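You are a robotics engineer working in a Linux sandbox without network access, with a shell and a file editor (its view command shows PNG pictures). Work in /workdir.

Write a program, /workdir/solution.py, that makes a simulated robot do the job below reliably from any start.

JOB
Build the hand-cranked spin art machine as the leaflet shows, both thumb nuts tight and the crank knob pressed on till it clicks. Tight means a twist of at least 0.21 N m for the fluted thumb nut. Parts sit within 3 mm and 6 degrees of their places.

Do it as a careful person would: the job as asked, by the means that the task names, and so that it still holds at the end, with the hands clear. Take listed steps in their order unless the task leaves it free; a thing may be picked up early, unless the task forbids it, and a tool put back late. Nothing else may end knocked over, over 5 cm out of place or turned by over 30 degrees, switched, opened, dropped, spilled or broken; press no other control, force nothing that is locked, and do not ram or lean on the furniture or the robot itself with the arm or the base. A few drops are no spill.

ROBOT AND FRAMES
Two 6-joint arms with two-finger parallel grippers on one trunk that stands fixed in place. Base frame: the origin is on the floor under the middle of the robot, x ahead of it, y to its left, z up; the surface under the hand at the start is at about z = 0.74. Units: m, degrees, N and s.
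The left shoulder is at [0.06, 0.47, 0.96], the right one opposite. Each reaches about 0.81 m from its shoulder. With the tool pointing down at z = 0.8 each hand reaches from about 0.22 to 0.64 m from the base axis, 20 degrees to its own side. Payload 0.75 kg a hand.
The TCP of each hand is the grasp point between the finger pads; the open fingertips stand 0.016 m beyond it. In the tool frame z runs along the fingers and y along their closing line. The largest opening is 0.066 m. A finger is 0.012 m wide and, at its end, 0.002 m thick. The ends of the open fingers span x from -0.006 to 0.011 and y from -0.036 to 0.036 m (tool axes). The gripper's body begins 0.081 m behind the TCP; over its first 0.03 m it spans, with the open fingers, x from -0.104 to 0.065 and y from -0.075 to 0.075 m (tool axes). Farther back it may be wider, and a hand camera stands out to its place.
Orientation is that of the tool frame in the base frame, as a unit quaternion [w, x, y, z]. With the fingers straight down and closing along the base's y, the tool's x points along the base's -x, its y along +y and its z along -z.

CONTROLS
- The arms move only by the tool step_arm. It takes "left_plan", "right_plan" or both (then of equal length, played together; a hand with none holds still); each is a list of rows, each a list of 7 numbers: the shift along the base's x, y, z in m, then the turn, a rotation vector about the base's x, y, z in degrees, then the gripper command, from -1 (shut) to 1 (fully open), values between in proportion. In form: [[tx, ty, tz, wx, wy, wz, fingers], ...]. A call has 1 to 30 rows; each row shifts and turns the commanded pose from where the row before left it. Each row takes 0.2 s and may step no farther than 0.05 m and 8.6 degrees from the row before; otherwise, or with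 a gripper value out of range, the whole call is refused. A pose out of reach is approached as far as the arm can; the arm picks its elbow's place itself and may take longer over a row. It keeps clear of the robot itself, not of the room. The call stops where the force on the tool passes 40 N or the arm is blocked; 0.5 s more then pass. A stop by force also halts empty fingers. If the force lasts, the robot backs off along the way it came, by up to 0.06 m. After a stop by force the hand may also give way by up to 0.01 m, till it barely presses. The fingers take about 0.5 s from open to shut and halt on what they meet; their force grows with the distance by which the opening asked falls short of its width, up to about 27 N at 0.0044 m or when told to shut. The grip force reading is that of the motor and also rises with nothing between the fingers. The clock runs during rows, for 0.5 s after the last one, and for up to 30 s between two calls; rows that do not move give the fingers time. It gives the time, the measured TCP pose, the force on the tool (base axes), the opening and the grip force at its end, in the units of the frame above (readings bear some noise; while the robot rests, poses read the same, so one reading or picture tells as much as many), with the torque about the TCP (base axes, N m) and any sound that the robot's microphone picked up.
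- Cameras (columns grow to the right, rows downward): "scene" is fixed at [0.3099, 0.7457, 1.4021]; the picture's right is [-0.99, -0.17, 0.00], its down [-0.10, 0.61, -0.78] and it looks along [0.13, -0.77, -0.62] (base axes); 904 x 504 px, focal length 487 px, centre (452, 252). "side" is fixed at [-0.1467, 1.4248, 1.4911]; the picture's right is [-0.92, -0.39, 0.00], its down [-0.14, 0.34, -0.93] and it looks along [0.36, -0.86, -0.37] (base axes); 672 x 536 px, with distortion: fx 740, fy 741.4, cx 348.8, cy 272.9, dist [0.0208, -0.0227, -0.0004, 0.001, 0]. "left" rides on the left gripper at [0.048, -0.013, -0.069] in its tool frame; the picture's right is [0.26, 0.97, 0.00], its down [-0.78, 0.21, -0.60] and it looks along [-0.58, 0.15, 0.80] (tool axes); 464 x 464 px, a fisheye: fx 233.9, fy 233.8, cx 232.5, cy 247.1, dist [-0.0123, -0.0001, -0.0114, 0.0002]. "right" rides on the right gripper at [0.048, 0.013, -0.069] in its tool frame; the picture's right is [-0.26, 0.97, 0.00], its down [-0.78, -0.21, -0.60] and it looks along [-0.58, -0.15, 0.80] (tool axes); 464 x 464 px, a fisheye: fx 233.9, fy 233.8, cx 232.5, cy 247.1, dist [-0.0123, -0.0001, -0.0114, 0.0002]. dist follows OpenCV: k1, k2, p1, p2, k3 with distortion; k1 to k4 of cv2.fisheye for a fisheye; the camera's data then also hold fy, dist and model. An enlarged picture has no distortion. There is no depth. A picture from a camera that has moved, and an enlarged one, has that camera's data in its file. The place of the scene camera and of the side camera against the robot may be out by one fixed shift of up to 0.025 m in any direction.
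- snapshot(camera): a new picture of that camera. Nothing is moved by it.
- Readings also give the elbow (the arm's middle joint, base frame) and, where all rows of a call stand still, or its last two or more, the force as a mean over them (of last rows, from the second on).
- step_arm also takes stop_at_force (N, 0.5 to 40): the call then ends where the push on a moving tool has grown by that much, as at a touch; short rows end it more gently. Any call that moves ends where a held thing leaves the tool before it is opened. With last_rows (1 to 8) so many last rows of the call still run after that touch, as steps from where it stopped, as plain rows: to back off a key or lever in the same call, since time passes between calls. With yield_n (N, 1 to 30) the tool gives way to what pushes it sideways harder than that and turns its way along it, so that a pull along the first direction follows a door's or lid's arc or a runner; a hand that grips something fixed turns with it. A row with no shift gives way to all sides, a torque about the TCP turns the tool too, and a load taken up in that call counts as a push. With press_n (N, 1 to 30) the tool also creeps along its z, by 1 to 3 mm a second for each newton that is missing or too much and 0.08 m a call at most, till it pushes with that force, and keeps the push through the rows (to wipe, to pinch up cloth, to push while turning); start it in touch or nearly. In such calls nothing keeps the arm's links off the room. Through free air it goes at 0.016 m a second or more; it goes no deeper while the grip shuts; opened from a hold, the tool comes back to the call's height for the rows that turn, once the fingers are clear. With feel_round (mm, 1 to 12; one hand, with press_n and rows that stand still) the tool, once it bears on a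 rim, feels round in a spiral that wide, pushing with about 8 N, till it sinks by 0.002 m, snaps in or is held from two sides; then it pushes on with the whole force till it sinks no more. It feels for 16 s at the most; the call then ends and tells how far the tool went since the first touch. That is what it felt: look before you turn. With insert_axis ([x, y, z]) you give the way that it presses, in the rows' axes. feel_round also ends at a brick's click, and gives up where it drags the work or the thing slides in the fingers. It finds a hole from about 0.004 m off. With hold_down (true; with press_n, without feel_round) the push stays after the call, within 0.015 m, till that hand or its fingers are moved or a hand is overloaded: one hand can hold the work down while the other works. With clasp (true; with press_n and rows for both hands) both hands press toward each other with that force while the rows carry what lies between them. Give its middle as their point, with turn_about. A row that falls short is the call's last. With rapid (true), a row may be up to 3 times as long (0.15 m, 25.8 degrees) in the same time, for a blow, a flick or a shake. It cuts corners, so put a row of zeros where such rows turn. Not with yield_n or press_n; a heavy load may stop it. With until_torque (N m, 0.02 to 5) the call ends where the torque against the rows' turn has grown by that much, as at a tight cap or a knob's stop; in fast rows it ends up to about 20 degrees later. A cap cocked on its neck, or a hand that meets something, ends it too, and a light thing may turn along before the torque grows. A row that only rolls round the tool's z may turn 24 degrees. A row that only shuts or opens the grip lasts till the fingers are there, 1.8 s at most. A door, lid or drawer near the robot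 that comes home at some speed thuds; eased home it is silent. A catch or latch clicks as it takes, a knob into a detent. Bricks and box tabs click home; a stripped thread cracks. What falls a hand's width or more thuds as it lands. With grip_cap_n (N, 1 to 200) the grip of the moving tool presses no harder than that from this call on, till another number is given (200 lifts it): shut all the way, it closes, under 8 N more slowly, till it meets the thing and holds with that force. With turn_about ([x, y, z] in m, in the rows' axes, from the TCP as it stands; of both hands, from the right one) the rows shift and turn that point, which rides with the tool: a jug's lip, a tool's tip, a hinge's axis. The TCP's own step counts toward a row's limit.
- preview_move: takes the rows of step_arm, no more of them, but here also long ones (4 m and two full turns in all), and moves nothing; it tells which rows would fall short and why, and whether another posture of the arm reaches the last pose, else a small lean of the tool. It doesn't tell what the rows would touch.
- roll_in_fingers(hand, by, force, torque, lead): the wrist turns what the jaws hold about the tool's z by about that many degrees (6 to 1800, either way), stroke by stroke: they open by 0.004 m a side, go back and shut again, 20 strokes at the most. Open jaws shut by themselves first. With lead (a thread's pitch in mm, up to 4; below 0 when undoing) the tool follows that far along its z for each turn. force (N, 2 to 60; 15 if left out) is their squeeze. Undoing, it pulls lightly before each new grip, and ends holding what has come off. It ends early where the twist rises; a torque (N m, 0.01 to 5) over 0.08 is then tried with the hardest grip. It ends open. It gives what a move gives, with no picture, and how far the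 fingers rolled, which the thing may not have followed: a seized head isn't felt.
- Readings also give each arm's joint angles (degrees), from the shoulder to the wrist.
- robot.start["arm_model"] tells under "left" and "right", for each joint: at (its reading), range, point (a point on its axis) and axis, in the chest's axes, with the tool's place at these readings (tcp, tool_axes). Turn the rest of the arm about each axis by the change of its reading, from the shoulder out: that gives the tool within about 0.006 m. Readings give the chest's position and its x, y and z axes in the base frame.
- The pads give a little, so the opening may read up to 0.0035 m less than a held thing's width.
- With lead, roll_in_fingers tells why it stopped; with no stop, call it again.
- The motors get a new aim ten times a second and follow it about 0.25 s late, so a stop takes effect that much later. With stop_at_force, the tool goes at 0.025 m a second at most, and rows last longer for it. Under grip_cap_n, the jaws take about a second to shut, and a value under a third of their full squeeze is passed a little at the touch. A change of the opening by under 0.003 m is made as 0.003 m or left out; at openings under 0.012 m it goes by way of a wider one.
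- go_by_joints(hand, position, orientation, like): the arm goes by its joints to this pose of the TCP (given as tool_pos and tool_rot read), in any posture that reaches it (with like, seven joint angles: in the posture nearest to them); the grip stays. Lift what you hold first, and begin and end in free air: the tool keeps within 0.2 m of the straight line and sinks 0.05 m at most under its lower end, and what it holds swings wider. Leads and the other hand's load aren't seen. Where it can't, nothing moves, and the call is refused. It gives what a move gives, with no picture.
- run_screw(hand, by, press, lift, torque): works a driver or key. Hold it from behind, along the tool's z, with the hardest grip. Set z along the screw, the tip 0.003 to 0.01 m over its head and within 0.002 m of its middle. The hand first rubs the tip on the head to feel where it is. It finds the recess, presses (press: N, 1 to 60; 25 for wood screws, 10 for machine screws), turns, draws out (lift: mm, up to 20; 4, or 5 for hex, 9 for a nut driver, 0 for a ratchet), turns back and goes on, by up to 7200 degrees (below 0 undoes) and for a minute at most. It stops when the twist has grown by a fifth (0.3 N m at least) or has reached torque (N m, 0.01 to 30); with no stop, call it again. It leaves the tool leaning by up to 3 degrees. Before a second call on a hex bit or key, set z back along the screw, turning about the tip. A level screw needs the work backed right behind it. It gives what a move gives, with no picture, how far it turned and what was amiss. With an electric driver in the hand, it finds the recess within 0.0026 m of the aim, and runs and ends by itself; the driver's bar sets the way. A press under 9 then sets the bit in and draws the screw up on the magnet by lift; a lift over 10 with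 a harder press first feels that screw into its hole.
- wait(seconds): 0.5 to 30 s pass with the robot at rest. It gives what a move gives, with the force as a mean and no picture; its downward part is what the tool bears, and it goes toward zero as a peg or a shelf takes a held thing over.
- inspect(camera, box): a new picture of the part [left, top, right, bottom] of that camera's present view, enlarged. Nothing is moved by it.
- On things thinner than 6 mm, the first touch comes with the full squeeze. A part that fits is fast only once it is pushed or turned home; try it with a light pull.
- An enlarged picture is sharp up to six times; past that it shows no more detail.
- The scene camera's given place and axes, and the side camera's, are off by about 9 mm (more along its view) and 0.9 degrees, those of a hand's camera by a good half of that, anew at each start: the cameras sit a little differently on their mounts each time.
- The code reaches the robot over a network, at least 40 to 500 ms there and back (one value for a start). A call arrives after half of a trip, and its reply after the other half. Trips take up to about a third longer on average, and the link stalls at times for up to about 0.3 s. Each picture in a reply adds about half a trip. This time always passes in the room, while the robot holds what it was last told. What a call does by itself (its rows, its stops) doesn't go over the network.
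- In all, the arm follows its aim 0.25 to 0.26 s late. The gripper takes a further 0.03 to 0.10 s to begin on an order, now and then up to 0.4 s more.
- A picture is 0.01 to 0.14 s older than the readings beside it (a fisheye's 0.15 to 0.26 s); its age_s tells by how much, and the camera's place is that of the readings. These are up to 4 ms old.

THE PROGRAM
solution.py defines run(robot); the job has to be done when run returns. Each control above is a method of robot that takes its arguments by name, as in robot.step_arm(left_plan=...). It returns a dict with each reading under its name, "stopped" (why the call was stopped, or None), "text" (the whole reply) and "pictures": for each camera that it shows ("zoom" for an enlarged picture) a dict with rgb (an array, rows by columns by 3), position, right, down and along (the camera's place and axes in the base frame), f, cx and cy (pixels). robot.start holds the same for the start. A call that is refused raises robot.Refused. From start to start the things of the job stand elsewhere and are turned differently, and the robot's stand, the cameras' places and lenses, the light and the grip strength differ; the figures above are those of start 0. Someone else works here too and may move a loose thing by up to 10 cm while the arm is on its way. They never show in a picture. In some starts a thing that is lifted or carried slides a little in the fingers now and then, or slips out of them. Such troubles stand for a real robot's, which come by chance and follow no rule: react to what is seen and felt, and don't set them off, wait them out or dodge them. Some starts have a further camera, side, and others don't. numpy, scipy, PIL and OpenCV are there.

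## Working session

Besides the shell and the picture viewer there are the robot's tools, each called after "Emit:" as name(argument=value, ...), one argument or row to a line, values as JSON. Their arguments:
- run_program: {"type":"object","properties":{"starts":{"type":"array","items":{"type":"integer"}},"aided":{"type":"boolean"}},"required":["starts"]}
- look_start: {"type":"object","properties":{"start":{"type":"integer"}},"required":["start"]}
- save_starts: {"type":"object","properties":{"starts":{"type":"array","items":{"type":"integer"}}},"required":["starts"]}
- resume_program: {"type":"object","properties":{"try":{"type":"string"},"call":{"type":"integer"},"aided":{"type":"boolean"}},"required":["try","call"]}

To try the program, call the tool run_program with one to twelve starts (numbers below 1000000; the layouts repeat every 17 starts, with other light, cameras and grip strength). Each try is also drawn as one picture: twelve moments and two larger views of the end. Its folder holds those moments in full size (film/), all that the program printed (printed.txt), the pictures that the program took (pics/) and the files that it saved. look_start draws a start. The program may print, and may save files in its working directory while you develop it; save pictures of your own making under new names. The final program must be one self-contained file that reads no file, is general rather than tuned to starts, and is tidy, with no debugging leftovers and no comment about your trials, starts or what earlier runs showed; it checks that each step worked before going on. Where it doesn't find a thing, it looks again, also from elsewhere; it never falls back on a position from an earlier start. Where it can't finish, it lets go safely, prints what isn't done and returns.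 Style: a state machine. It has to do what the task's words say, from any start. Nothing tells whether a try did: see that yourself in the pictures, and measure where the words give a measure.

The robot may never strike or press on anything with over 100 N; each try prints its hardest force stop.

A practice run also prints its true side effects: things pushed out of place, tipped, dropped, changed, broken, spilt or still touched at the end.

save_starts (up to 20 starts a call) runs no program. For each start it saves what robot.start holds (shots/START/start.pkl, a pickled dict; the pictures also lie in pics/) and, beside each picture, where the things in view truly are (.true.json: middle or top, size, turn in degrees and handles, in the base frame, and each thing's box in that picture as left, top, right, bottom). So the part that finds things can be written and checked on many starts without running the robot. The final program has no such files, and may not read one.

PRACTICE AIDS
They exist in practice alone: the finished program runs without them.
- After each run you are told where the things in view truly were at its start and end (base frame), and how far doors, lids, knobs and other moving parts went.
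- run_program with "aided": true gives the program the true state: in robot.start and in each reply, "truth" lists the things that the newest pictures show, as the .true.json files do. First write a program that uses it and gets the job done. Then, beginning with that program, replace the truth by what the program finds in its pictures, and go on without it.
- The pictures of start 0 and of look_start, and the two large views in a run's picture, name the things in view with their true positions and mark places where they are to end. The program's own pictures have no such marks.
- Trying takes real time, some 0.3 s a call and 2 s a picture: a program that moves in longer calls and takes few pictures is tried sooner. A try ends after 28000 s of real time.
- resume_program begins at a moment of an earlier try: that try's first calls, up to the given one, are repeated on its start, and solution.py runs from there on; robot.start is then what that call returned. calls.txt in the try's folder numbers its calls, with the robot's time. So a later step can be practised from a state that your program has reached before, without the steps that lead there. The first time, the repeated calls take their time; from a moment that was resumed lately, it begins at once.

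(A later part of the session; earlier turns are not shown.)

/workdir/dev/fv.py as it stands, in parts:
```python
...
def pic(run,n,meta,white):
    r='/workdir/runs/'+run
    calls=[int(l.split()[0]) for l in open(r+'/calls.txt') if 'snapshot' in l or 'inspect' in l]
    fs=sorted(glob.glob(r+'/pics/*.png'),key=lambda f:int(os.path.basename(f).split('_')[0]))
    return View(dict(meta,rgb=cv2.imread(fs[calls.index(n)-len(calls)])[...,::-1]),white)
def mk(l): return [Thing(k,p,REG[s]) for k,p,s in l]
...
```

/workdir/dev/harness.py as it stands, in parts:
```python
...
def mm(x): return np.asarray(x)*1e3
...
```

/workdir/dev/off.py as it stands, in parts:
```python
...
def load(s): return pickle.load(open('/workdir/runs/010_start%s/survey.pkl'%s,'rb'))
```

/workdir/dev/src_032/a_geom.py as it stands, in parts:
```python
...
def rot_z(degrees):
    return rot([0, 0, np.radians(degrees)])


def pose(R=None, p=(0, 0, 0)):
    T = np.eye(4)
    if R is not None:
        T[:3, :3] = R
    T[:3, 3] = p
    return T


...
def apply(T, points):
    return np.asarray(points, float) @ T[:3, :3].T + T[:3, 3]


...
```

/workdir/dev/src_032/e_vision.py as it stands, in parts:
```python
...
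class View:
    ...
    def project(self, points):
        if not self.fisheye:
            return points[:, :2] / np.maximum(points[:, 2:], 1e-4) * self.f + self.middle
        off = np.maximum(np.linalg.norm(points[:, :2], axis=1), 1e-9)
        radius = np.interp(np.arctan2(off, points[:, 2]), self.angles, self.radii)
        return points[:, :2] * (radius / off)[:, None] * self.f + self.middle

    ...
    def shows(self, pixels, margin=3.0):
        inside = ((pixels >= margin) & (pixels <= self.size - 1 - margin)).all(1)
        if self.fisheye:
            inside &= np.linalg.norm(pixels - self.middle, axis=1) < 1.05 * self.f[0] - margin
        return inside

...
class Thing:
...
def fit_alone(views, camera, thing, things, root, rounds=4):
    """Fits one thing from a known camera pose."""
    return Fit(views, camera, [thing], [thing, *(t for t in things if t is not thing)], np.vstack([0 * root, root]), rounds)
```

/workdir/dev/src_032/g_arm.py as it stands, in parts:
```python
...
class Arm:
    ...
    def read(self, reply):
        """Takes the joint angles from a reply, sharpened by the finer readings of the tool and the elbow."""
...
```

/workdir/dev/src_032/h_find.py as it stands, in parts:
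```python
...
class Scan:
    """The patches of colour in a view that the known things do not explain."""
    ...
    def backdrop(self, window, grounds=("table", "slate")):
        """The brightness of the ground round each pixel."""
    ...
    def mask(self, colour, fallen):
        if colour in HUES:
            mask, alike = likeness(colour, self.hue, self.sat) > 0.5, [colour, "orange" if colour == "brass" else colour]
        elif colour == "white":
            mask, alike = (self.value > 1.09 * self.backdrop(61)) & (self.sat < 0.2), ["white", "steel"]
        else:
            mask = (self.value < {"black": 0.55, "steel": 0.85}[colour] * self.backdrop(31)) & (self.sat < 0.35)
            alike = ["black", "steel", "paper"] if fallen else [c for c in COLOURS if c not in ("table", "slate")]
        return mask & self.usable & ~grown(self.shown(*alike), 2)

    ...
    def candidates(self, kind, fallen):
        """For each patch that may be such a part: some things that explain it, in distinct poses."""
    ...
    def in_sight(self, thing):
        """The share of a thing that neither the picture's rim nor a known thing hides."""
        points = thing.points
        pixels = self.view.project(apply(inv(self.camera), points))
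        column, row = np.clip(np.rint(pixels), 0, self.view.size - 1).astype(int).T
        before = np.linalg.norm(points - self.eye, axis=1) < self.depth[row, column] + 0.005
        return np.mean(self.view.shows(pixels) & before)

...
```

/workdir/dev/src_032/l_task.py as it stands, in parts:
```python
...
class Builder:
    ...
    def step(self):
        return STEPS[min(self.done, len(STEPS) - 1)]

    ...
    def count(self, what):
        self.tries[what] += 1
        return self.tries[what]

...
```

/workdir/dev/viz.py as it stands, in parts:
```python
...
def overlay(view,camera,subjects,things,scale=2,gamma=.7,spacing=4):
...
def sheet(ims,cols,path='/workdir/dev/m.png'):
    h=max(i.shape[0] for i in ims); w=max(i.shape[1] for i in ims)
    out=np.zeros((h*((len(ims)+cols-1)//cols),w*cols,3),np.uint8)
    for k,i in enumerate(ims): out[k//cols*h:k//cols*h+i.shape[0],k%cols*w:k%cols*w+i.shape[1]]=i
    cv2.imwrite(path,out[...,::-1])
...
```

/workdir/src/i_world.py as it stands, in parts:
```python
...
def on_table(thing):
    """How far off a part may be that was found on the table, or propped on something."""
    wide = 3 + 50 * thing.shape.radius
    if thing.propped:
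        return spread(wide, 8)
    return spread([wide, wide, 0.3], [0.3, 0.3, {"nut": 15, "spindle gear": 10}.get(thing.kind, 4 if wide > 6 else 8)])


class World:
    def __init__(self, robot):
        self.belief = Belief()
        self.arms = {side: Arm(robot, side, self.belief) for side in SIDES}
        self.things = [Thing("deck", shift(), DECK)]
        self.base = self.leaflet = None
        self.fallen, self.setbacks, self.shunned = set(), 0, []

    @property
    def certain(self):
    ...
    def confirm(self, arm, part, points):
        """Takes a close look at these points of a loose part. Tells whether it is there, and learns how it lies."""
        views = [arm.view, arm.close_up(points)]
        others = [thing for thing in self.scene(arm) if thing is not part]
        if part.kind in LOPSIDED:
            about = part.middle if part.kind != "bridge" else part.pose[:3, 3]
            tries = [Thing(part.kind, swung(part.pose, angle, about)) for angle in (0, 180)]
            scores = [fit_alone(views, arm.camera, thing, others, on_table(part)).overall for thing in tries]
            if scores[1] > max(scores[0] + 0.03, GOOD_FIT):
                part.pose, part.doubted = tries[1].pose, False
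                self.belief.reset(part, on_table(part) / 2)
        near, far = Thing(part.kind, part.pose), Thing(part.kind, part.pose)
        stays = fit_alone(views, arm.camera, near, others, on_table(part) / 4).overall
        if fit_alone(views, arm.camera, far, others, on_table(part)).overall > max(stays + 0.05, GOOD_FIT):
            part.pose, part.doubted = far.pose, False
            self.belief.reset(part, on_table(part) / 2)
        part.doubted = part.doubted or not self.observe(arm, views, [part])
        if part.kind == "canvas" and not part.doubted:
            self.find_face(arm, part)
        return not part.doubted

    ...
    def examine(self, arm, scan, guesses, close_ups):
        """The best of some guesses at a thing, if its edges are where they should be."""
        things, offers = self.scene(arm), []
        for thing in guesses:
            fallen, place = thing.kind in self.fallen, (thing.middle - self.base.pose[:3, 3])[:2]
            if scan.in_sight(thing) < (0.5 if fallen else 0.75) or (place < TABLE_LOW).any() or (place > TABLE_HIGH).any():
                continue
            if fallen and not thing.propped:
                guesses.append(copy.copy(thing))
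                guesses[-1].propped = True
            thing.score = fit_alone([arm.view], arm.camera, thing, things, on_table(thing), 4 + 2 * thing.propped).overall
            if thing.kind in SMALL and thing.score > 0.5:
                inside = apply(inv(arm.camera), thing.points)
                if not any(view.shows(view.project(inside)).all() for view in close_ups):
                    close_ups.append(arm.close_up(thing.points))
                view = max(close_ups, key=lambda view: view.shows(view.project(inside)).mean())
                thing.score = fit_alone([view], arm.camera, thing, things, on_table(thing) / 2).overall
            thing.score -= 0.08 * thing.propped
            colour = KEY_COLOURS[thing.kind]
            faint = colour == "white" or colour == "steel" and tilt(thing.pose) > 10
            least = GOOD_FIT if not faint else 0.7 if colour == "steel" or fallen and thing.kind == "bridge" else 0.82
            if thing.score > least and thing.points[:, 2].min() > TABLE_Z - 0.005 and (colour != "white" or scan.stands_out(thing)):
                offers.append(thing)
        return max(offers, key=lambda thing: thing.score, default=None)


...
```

View /workdir/dev/m1.png

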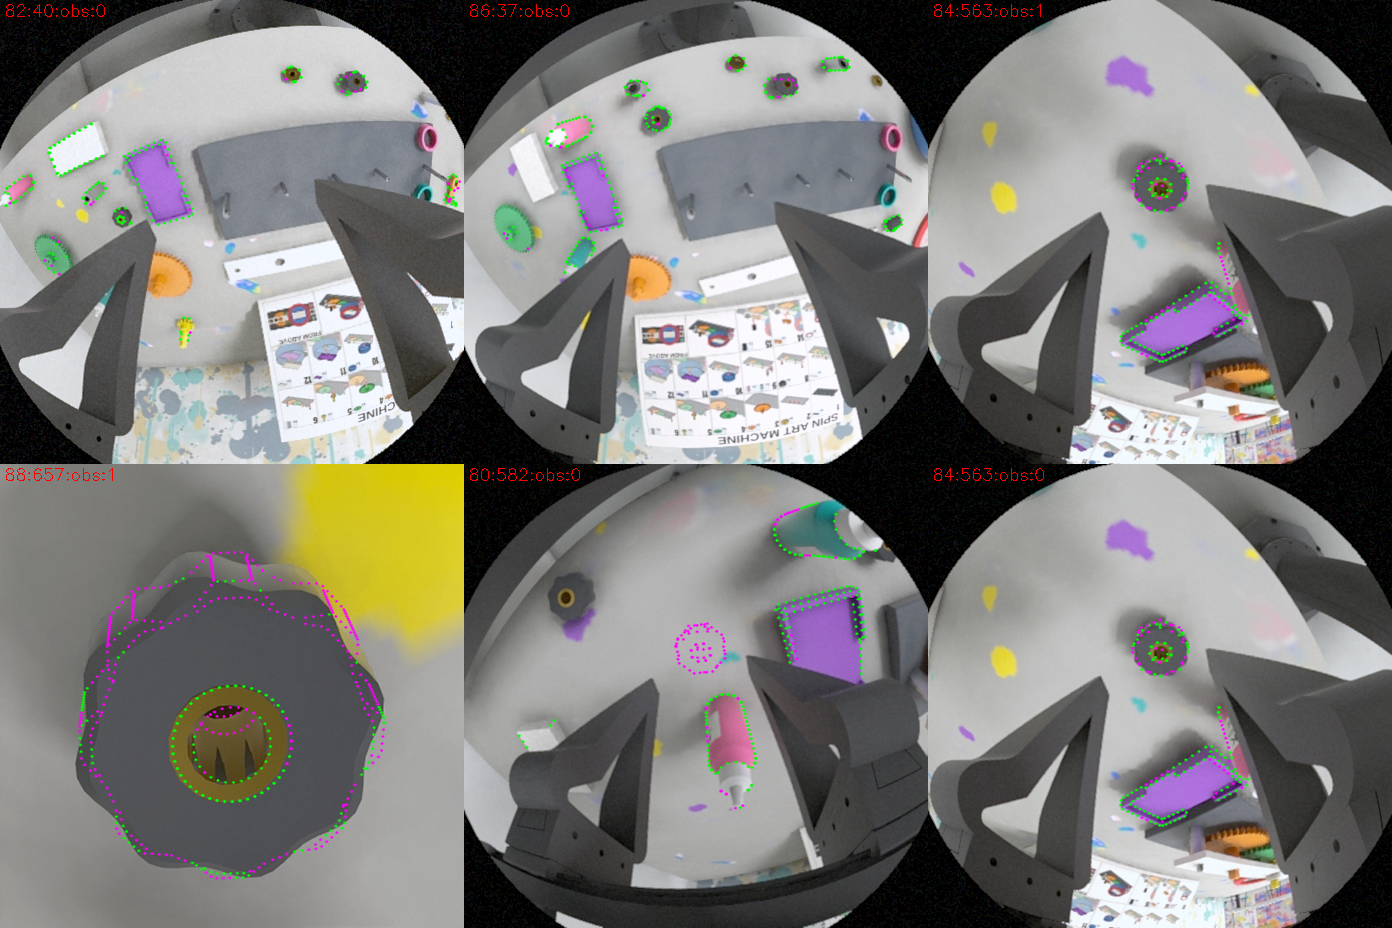

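```bash
cd /workdir && python3 - <<'E'
def sub(path,a,b):
    s=open(path).read(); assert s.count(a)==1,(path,a,s.count(a)); open(path,'w').write(s.replace(a,b))
sub('src/i_world.py','''class World:
''','''def refit(views, camera, thing, others, root, rounds=4):
    """Fits a loose part; a nut with its flutes turned several ways, since they easily lock out of step. Gives the score."""
    tries = [Thing(thing.kind, thing.pose @ pose(rot_z(angle))) for angle in ((0, -15, 15) if thing.kind == "nut" else (0,))]
    scores = [fit_alone(views, camera, again, others, root, rounds).overall for again in tries]
    thing.pose = tries[np.argmax(scores)].pose
    return max(scores)


class World:
''')
sub('src/i_world.py','''        if fit_alone(views, arm.camera, far, others, on_table(part)).overall > max(stays + 0.05, GOOD_FIT):''','''        if refit(views, arm.camera, far, others, on_table(part)) > max(stays + 0.05, GOOD_FIT):''')
sub('src/i_world.py','''            thing.score = fit_alone([arm.view], arm.camera, thing, things, on_table(thing), 4 + 2 * thing.propped).overall
''','''            thing.score = refit([arm.view], arm.camera, thing, things, on_table(thing), 4 + 2 * thing.propped)
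''')
sub('src/i_world.py','''                thing.score = fit_alone([view], arm.camera, thing, things, on_table(thing) / 2).overall
''','''                thing.score = refit([view], arm.camera, thing, things, on_table(thing) / 2)
''')
E
cd dev; cat fv.py | head -30; cat > q12.py <<'E'
"""offline discover on a logged view, using the zooms that followed it"""
from fv import *
import harness,types
harness.log=lambda *a:None; harness.snap=lambda *a:None
for a in sys.argv[2:]:
    s,n=a.split(':'); run='%s_start%s'%(os.environ.get('RUN','032'),s); F=pickle.load(open('/workdir/runs/%s/fits.pkl'%run,'rb'))
    f=min([f for f in F if f['tag']=='disc'][::-1],key=lambda f:abs(f['n']-int(n))); th=[t for t in mk(f['things']) if t.kind not in('nut','knob')]; V=pic(run,*f['views'][0])
    Z=[pic(run,*v) for g in F if g['views'][0][0]==f['views'][0][0] for v in g['views'][1:]]
    scan=Scan(V,f['camera'],th)
    for kind in sys.argv[1].split(','):
        for gs in scan.candidates(kind,False):
            out=[]
            for g in gs:
                h=Thing(kind,g.pose); old=e_vision.fit_alone([V],f['camera'],h,th,on_table(g)).overall
                g.score=refit([V],f['camera'],g,th,on_table(g)); inside=apply(inv(f['camera']),g.points); zs=[z for z in Z if z.shows(z.project(inside)).all()]
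                z=(e_vision.fit_alone(zs[:1],f['camera'],h,th,on_table(g)/2).overall,refit(zs[:1],f['camera'],g,th,on_table(g)/2)) if zs else (0,0)
                out.append((z[1],g.score,'%s %s old %.0f/%.0f new %.0f/%.0f sight %.2f'%(kind,np.round(mm(g.middle)),old*100,z[0]*100,g.score*100,z[1]*100,scan.in_sight(g))))
            print(a,max(out)[2])
E
python3 q12.py nut,knob 82:40 86:37 80:583 84:564 88:658
```

```text
"""fv.py RUN n[:tag][:view index] ... -> dev/m.png"""
from harness import *
from viz import overlay,sheet
import glob
def pic(run,n,meta,white):
    r='/workdir/runs/'+run
    calls=[int(l.split()[0]) for l in open(r+'/calls.txt') if 'snapshot' in l or 'inspect' in l]
    fs=sorted(glob.glob(r+'/pics/*.png'),key=lambda f:int(os.path.basename(f).split('_')[0]))
    return View(dict(meta,rgb=cv2.imread(fs[calls.index(n)-len(calls)])[...,::-1]),white)
def mk(l): return [Thing(k,p,REG[s]) for k,p,s in l]
if __name__=='__main__':
    run=sys.argv[1]; F=pickle.load(open('/workdir/runs/%s/fits.pkl'%run.split(',')[0],'rb')); ims=[]; sc=float(os.environ.get('S',1))
    for a in sys.argv[2:]:
        n,tag,vi=(a.split(':')+['',''])[:3]
        fs=[f for f in F if f['n']==int(n) and f['tag'].startswith(tag)]; f=fs[-1]; subs=mk(f['sub']); th=subs+mk(f['things'])
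        if not tag: subs=[t for t in th if t.kind in KIT or t.kind in('base','finger')]
        for k,v in enumerate(f['views']):
            if vi=='' or int(vi)==k:
                V=pic(run,*v); im=overlay(V,f['camera'],subs,th,scale=sc*464/V.rgb.shape[0],gamma=.6,spacing=6); ims.append(cv2.putText(im,a,(4,16),0,.55,(255,0,0),1))
    sheet(ims,int(os.environ.get('C',3)))
82:40 nut [313. -71. 750.] old 91/71 new 91/71 sight 1.00
82:40 nut [ 427. -431.  750.] old 94/76 new 96/89 sight 1.00
82:40 knob [ 217. -218.  752.] old 45/39 new 45/39 sight 1.00
82:40 knob [ 220. -106.  752.] old 42/36 new 42/36 sight 0.59
82:40 knob [315. -73. 752.] old 83/66 new 83/66 sight 1.00
82:40 knob [ 430. -434.  752.] old 62/45 new 62/45 sight 0.98
82:40 knob [ 719. -290.  752.] old 47/0 new 47/0 sight 1.00
82:40 knob [ 741. -166.  752.] old 51/50 new 51/50 sight 1.00
86:37 nut [221. -17. 750.] old 39/25 new 46/26 sight 1.00
86:37 nut [301.  18. 750.] old 83/71 new 85/71 sight 1.00
86:37 nut [ 312. -142.  750.] old 95/70 new 96/71 sight 1.00
86:37 nut [551. 223. 750.] old 26/32 new 34/39 sight 1.00
86:37 knob [223. -20. 752.] old 41/31 new 41/31 sight 1.00
86:37 knob [306.   8. 752.] old 65/56 new 65/56 sight 1.00
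86:37 knob [ 313. -145.  752.] old 91/53 new 91/53 sight 1.00
86:37 knob [ 222. -503.  752.] old 45/0 new 45/0 sight 0.86
86:37 knob [551. 228. 752.] old 100/89 new 100/89 sight 1.00
80:583 nut [ 263. -198.  750.] old 55/0 new 55/0 sight 0.24
80:583 nut [ 328. -194.  750.] old 41/0 new 46/0 sight 0.99
80:583 knob [ 261. -202.  752.] old 81/0 new 81/0 sight 0.42
80:583 knob [ 333. -193.  752.] old 58/0 new 58/0 sight 1.00
84:564 knob [ 515. -148.  760.] old 30/0 new 30/0 sight 0.71
88:658 nut [ 525. -235.  756.] old 46/0 new 57/0 sight 0.95
88:658 knob [ 522. -225.  758.] old 50/0 new 50/0 sight 0.95
```

```bash
cd /workdir && python3 - <<'E'
def sub(path,a,b):
    s=open(path).read(); assert s.count(a)==1,(path,a,s.count(a)); open(path,'w').write(s.replace(a,b))
sub('src/h_find.py','''            mask = (self.value < {"black": 0.55, "steel": 0.85}[colour] * self.backdrop(31)) & (self.sat < 0.35)
''','''            window = 31 if self.eye[2] > TABLE_Z + 0.19 else 71
            mask = (self.value < {"black": 0.55, "steel": 0.85}[colour] * self.backdrop(window)) & (self.sat < 0.35)
''')
E
cd dev;  python3 q12.py nut 80:583 84:564 88:658; RUN=032 python3 rd.py nut 0 80:583 84:564 88:658
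```

```text
80:583 nut [ 263. -199.  750.] old 54/0 new 59/0 sight 0.25
80:583 nut [ 210. -381.  750.] old 81/0 new 81/0 sight 1.00
80:583 nut [ 335. -191.  750.] old 34/0 new 44/0 sight 0.93
80:583 nut [ 300. -283.  750.] old 32/0 new 33/0 sight 0.80
84:564 nut [ 359. -287.  750.] old 80/59 new 80/59 sight 1.00
88:658 nut [ 473. -463.  750.] old 77/53 new 77/53 sight 1.00
88:658 nut [ 450. -359.  750.] old 32/0 new 34/0 sight 0.89
80:583 0.2s 81% [ 210 -381  750] t0 s1.0 3
84:564 0.2s 80% [ 359 -287  750] t0 s1.0 1
88:658 0.2s 77% [ 473 -462  750] t0 s1.0 2
```

View /workdir/dev/m.png

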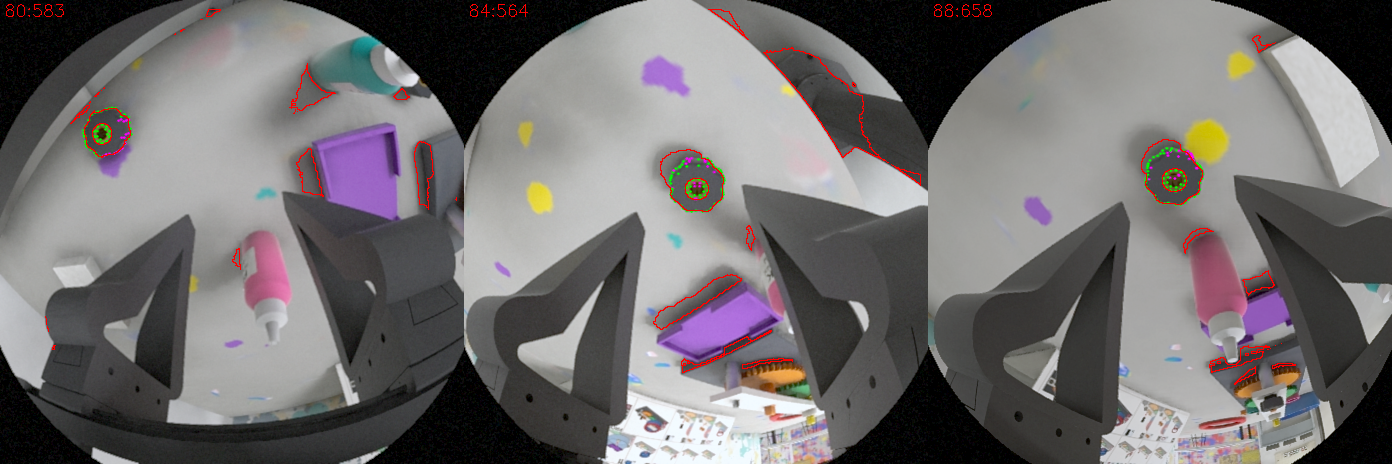

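```bash
cd /workdir/dev && grep -n "GOOD_FIT =" ../src/*.py; grep -hoE "obs . d [^]]*\] ~?nut:[0-9]+$" ../runs/03[02]_*/log.txt | sed 's/.*nut://' | sort -n | awk '{a[NR]=$1} END{for(i=1;i<=14;i++)printf a[i]" "; print "... median",a[int(NR/2)],"n",NR}'; cat > q13.py <<'E'
from fv import *
import harness
harness.log=lambda *a:None; harness.snap=lambda *a:None
ims=[]
for a in sys.argv[1:]:
    r,s,n=a.split(':'); run='%s_start%s'%(r,s); F=pickle.load(open('/workdir/runs/%s/fits.pkl'%run,'rb'))
    f=min([f for f in F if f['tag']=='obs' and len(f['views'])>1 and f['sub'][0][0]=='nut'],key=lambda f:abs(f['n']-int(n))); t=mk(f['sub'])[0]; th=mk(f['things']); V=[pic(run,*v) for v in f['views']]
    sc=refit(V,f['camera'],t,th,on_table(t)); print(a,f['n'],round(sc*100))
    ims.append(overlay(V[1],f['camera'],[t],th+[t],scale=1,gamma=.6,spacing=6))
sheet(ims,3)
E
python3 q13.py 032:84:564 032:88:657 032:86:515 032:89:483 030:51:639 032:87:520; sed -n '/^class Edges/,/^def vote/p' ../src/e_vision.py
```

```text
../src/f_belief.py:6:GOOD_FIT = 0.58
44 45 52 62 62 63 64 65 65 65 65 65 65 66 ... median 74 n 173
032:84:564 564 65
032:88:657 657 60
032:86:515 515 71
032:89:483 483 70
030:51:639 639 72
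032:87:520 521 70
class Edges:
    """Points on the edges of some things that a view should show, with the colours on both sides."""

    def __init__(self, view, camera, subjects, things, spacing=5.0, most=260):
        self.view = view
        eye, back = camera[:3, 3], inv(camera)
        found = [np.zeros((0, 7))]
        for k, thing in enumerate(subjects):
            local_eye = apply(inv(thing.pose), eye)
            away = np.linalg.norm(thing.shape.centre - local_eye)
            step = max(spacing * away / view.f[0], thing.shape.radius / 50)
            outline = thing.shape.outline(local_eye, step)
            found.append(np.c_[apply(thing.pose, outline[:, :3]), outline[:, 3:] @ thing.pose[:3, :3].T,
                               np.full(len(outline), k)])
        found = np.vstack(found)
        seen = apply(back, found[:, :3])
        found = found[view.shows(view.project(seen)) & (seen[:, 2] > 0.01)]
        to = found[:, :3] - eye
        away = np.linalg.norm(to, axis=1)
        found = found[cast(things, eye, to / away[:, None])[0] > away - 2e-4]
        pixels = view.project(apply(back, found[:, :3]))
        along = view.project(apply(back, found[:, :3] + 1e-4 * found[:, 3:6])) - pixels
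        across = np.c_[-along[:, 1], along[:, 0]] / np.maximum(np.linalg.norm(along, axis=1), 1e-9)[:, None]
        probes = np.vstack([pixels + offset * across for offset in (-2.5, -0.1, 0.1, 2.5)])
        depth, colour, normal, _ = (x.reshape(4, len(found), *x.shape[1:])
                                    for x in cast(things, eye, view.rays(probes) @ camera[:3, :3].T))
        bends = (normal[:-1] * normal[1:]).sum(-1)
        jumps = np.abs(np.diff(depth, axis=0)) > 0.004
        plain = (colour[0] == colour[1]) & (colour[2] == colour[3]) & (colour > 0).all(0)
        border = colour[1] != colour[2]
        angular = np.array(["bottle" not in thing.kind for thing in subjects])[found[:, 6].astype(int)]
        crease = ~border & ((bends[1] < 0.85) & angular | jumps[1]) & (bends[0] > 0.8) & (bends[2] > 0.8)
        shade = SHADE[colour[1:3]] * (0.72 + 0.28 * normal[1:3, :, 2])
        contrast = np.log((shade[1] + 1e-3) / (shade[0] + 1e-3)) * (shade > 0).all(0)
        faint = border & (shade > 0).all(0) & (np.abs(contrast) < 0.14)
        keep = []
        for k in range(len(subjects)):
            own = np.flatnonzero(plain & (border | crease) & ~faint & (found[:, 6] == k))
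            keep.append(own[np.linspace(0, len(own) - 1, min(len(own), most)).astype(int)])
        keep = np.concatenate(keep)
        self.points, self.owner = found[keep, :3], found[keep, 6].astype(int)
        self.pixels, self.across = pixels[keep], across[keep]
        self.before, self.after, self.border = colour[1][keep], colour[2][keep], border[keep]
        self.rises = np.sign(contrast[keep]) * self.border
        self.cools = np.diff(colour[1:3, keep] == COLOURS.index("slate"), axis=0)[0] * -self.rises * \
            (SHADE[colour[1:3, keep]].max(0) >= 1)
        moved = [view.project(apply(back, self.points + 1e-5 * axis)) for axis in np.eye(3)]
        self.gain = np.stack([((m - self.pixels) * self.across).sum(1) / 1e-5 for m in moved], 1)
        self.slack = np.hypot(1.1, 0.00025 * np.linalg.norm(self.gain, axis=1))

    def search(self, reach):
        """Looks across each edge. Gives how well each half-pixel step suits it, and the exact offsets."""
        steps = np.arange(-2 * int(reach) - 7, 2 * int(reach) + 8) / 2
        where = self.pixels[:, None] + steps[None, :, None] * self.across[:, None]
        beside = np.clip(self.slack - 0.7, 0.6, 2)[:, None, None] * self.across[:, None, ::-1] * [1, -1]
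        rgb = np.clip(sum(self.view.sample(where + k * beside) for k in range(-2, 3)) / 5, 0, 255)
        change = rgb[:, 2:] - rgb[:, :-2]
        light = change @ np.array([0.3, 0.59, 0.11], np.float32)
        slope = np.sqrt(light ** 2 + 0.15 * ((change - light[..., None]) ** 2).sum(-1))
        left, mid, right = slope[:, 3:-5], slope[:, 4:-4], slope[:, 5:-3]
        hue, sat, value = hue_sat_value(rgb)
        fits = []
        for colours, part in ((self.before, np.s_[1:-9]), (self.after, np.s_[9:-1])):
            fit = np.ones_like(mid)
            for c in np.unique(colours):
                rows = colours == c
                fit[rows] = likeness(COLOURS[c], hue[rows, part], sat[rows, part])
                if COLOURS[c] in GLOSSY:
                    fit[rows] = np.maximum(fit[rows], 0.5 * (sat[rows, part] < 0.25))
                elif COLOURS[c] == "brass":
                    fit[rows] = np.maximum(fit[rows], np.where(value[rows, part] < 30, 0.7, 0.25 * (sat[rows, part] < 0.3)))
            fits.append(0.04 + 0.96 * fit)
        ratio = np.log((value[:, 9:-1] + 8) / (value[:, 1:-9] + 8))
        order = np.where(self.rises[:, None] == 0, 1, np.clip(0.1 + self.rises[:, None] * ratio / 0.08, 0.04, 1))
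        blue = np.log((rgb[..., 2] + 8) / (rgb[..., 0] + 8))
        cooler = np.clip(self.cools[:, None] * (blue[:, 9:-1] - blue[:, 1:-9]) / 0.06, 0.1, 1)
        order = np.where(self.cools[:, None] == 0, order, cooler * (0.6 + 0.4 * order))
        floor = np.where(self.border, 0.05, 0.025)[:, None] * value[:, 5:-5] + 1.5
        clean = np.maximum(mid ** 2 - (0.9 * self.view.grain) ** 2, 0)
        strength = clean / (clean + floor ** 2)
        strength = strength * np.minimum(1, (mid / np.maximum(ndimage.maximum_filter1d(mid, 13), 1e-6)) ** 2 * 1.5)
        shown = self.view.shows(where[:, 5:-5].reshape(-1, 2), 2).reshape(mid.shape)
        between = np.clip(0.25 * (left - right) / np.minimum(left - 2 * mid + right, -1e-6), -0.3, 0.3)
        return (mid >= left) * (mid > right) * shown * strength * fits[0] * fits[1] * order, steps[5:-5] + between


def spread(mm, degrees):
    """Standard deviations of a pose as a square root of its covariance."""
    return np.diag(np.r_[np.broadcast_to(mm, 3) / 1e3, np.radians(np.broadcast_to(degrees, 3))])


def rarity(edges, owner, count):
    """Weights for edge points: the few that fix a direction count for more than the many along a straight edge."""
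    points, gain = (np.vstack([getattr(e, name) for e in edges]) for name in ("points", "gain"))
    gain = gain / np.maximum(np.linalg.norm(gain, axis=1, keepdims=True), 1e-9)
    weight = np.ones(len(points))
    for k in range(count):
        own = owner == k
        if own.sum() > 12:
            arm = points[own] - points[own].mean(0)
            J = np.c_[gain[own], np.cross(arm, gain[own]) / np.sqrt((arm ** 2).sum(1).mean())]
            leverage = (J @ np.linalg.inv(J.T @ J + 0.01 * len(J) * np.eye(6)) * J).sum(1)
            weight[own] = np.minimum(leverage / leverage.mean(), 3)
    return weight


def vote(score, J, trust):
```

View /workdir/dev/m.png

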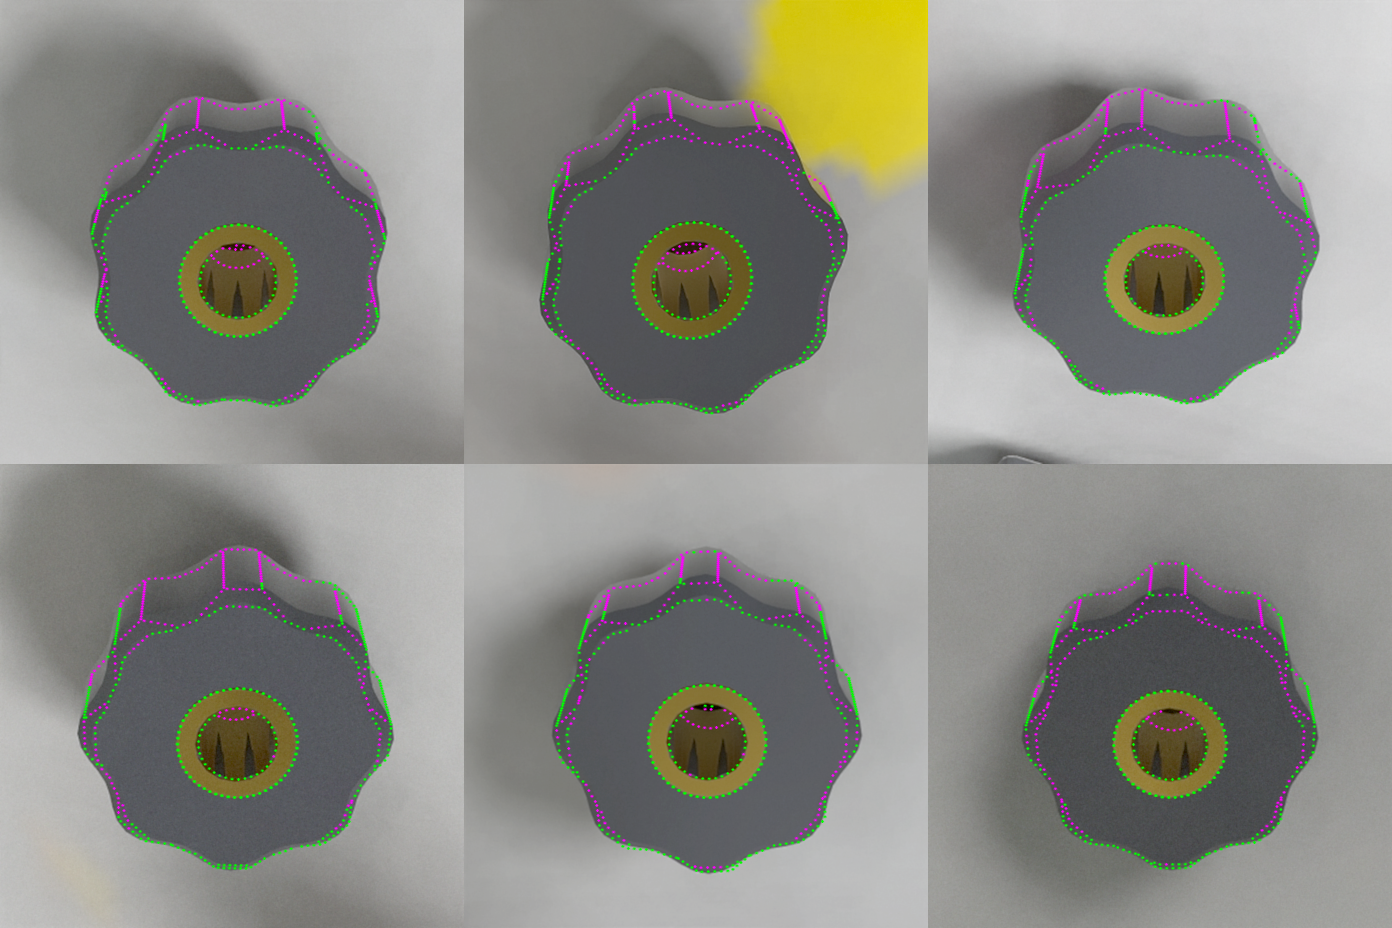

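```bash
cd /workdir; ls src dev | head -120; diff -r src dev/src_032 | head -120
```

```text
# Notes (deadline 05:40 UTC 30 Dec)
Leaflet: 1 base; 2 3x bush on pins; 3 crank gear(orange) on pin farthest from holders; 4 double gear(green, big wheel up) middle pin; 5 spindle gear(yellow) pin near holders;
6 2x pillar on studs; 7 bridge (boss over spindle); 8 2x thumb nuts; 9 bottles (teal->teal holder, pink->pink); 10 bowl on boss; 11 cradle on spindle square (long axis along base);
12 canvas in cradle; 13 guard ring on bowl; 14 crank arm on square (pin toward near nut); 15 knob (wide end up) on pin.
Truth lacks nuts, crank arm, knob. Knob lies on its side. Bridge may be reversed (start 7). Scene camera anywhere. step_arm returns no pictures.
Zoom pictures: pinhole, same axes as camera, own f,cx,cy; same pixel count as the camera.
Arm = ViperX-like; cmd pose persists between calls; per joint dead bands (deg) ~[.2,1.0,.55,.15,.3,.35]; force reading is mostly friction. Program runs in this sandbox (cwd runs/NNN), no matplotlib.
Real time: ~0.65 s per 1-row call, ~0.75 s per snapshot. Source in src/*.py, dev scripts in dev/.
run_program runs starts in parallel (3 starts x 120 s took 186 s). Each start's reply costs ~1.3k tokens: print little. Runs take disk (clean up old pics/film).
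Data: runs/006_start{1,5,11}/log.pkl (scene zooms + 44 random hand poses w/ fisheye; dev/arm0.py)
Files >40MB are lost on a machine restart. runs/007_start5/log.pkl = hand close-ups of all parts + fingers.
dev:
CAM.pkl
H1.pkl
H11.pkl
H5.pkl
W.pkl
W0.pkl
W10.pkl
W12.pkl
W16.pkl
W20.pkl
W7.pkl
__pycache__
arm0.py
build.py
bundle.py
ctl.json
fv.py
harness.py
kin_test.py
kin_test2.py
layouts.pkl
leaf.png
leaf.py
lg.py
m.png
m1.png
mf.py
mon.sh
n1.py
n2.py
n3.py
n4.py
o1
o1.txt
o11
o2.txt
o28
o5
off.py
params.json
params0.json
plot.py
pshapes.py
q1.py
q10.py
q11.py
q12.py
q13.py
q2.py
q3.py
q4.py
q5.py
q6.py
q7.py
q8.py
q9.py
rd.py
rf.py
rh.py
sim.py
simA.txt
simB.txt
sol_027.py
src_025
src_027
src_029
src_030
src_031
src_032
t1.py
t10.py
t11.py
t12.py
t13.py
t14.py
t15.py
t16.py
t17.py
t18.py
t19.py
t2.py
t20.py
t21.py
t22.py
t23.py
t24.py
t25.py
t26.py
t27.py
t28.py
t29.py
t3.py
t30.py
t31.py
t32.py
t33.py
t34.py
t35.py
t36.py
t37.py
t4.py
t40.py
t41.py
t5.py
t6.py
t7.py
t8.py
t9.out
t9.py
usedev.sh
viz.py
w.py
x1.py
x1s.py
x2.py

src:
__pycache__
a_geom.py
Binary files src/__pycache__/b_kin.cpython-313.pyc and dev/src_032/__pycache__/b_kin.cpython-313.pyc differ
Binary files src/__pycache__/g_arm.cpython-313.pyc and dev/src_032/__pycache__/g_arm.cpython-313.pyc differ
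Binary files src/__pycache__/i_world.cpython-313.pyc and dev/src_032/__pycache__/i_world.cpython-313.pyc differ
Binary files src/__pycache__/j_space.cpython-313.pyc and dev/src_032/__pycache__/j_space.cpython-313.pyc differ
Binary files src/__pycache__/k_plan.cpython-313.pyc and dev/src_032/__pycache__/k_plan.cpython-313.pyc differ
Binary files src/__pycache__/l_task.cpython-313.pyc and dev/src_032/__pycache__/l_task.cpython-313.pyc differ
diff -r src/h_find.py dev/src_032/h_find.py
81,82c81
<             window = 31 if self.eye[2] > TABLE_Z + 0.19 else 71
<             mask = (self.value < {"black": 0.55, "steel": 0.85}[colour] * self.backdrop(window)) & (self.sat < 0.35)
---
>             mask = (self.value < {"black": 0.55, "steel": 0.85}[colour] * self.backdrop(31)) & (self.sat < 0.35)
diff -r src/i_world.py dev/src_032/i_world.py
22,29d21
< def refit(views, camera, thing, others, root, rounds=4):
<     """Fits a loose part; a nut with its flutes turned several ways, since they easily lock out of step. Gives the score."""
<     tries = [Thing(thing.kind, thing.pose @ pose(rot_z(angle))) for angle in ((0, -15, 15) if thing.kind == "nut" else (0,))]
<     scores = [fit_alone(views, camera, again, others, root, rounds).overall for again in tries]
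<     thing.pose = tries[np.argmax(scores)].pose
<     return max(scores)
< 
< 
110c102
<         if refit(views, arm.camera, far, others, on_table(part)) > max(stays + 0.05, GOOD_FIT):
---
>         if fit_alone(views, arm.camera, far, others, on_table(part)).overall > max(stays + 0.05, GOOD_FIT):
238c230
<             thing.score = refit([arm.view], arm.camera, thing, things, on_table(thing), 4 + 2 * thing.propped)
---
>             thing.score = fit_alone([arm.view], arm.camera, thing, things, on_table(thing), 4 + 2 * thing.propped).overall
244c236
<                 thing.score = refit([view], arm.camera, thing, things, on_table(thing) / 2)
---
>                 thing.score = fit_alone([view], arm.camera, thing, things, on_table(thing) / 2).overall
```

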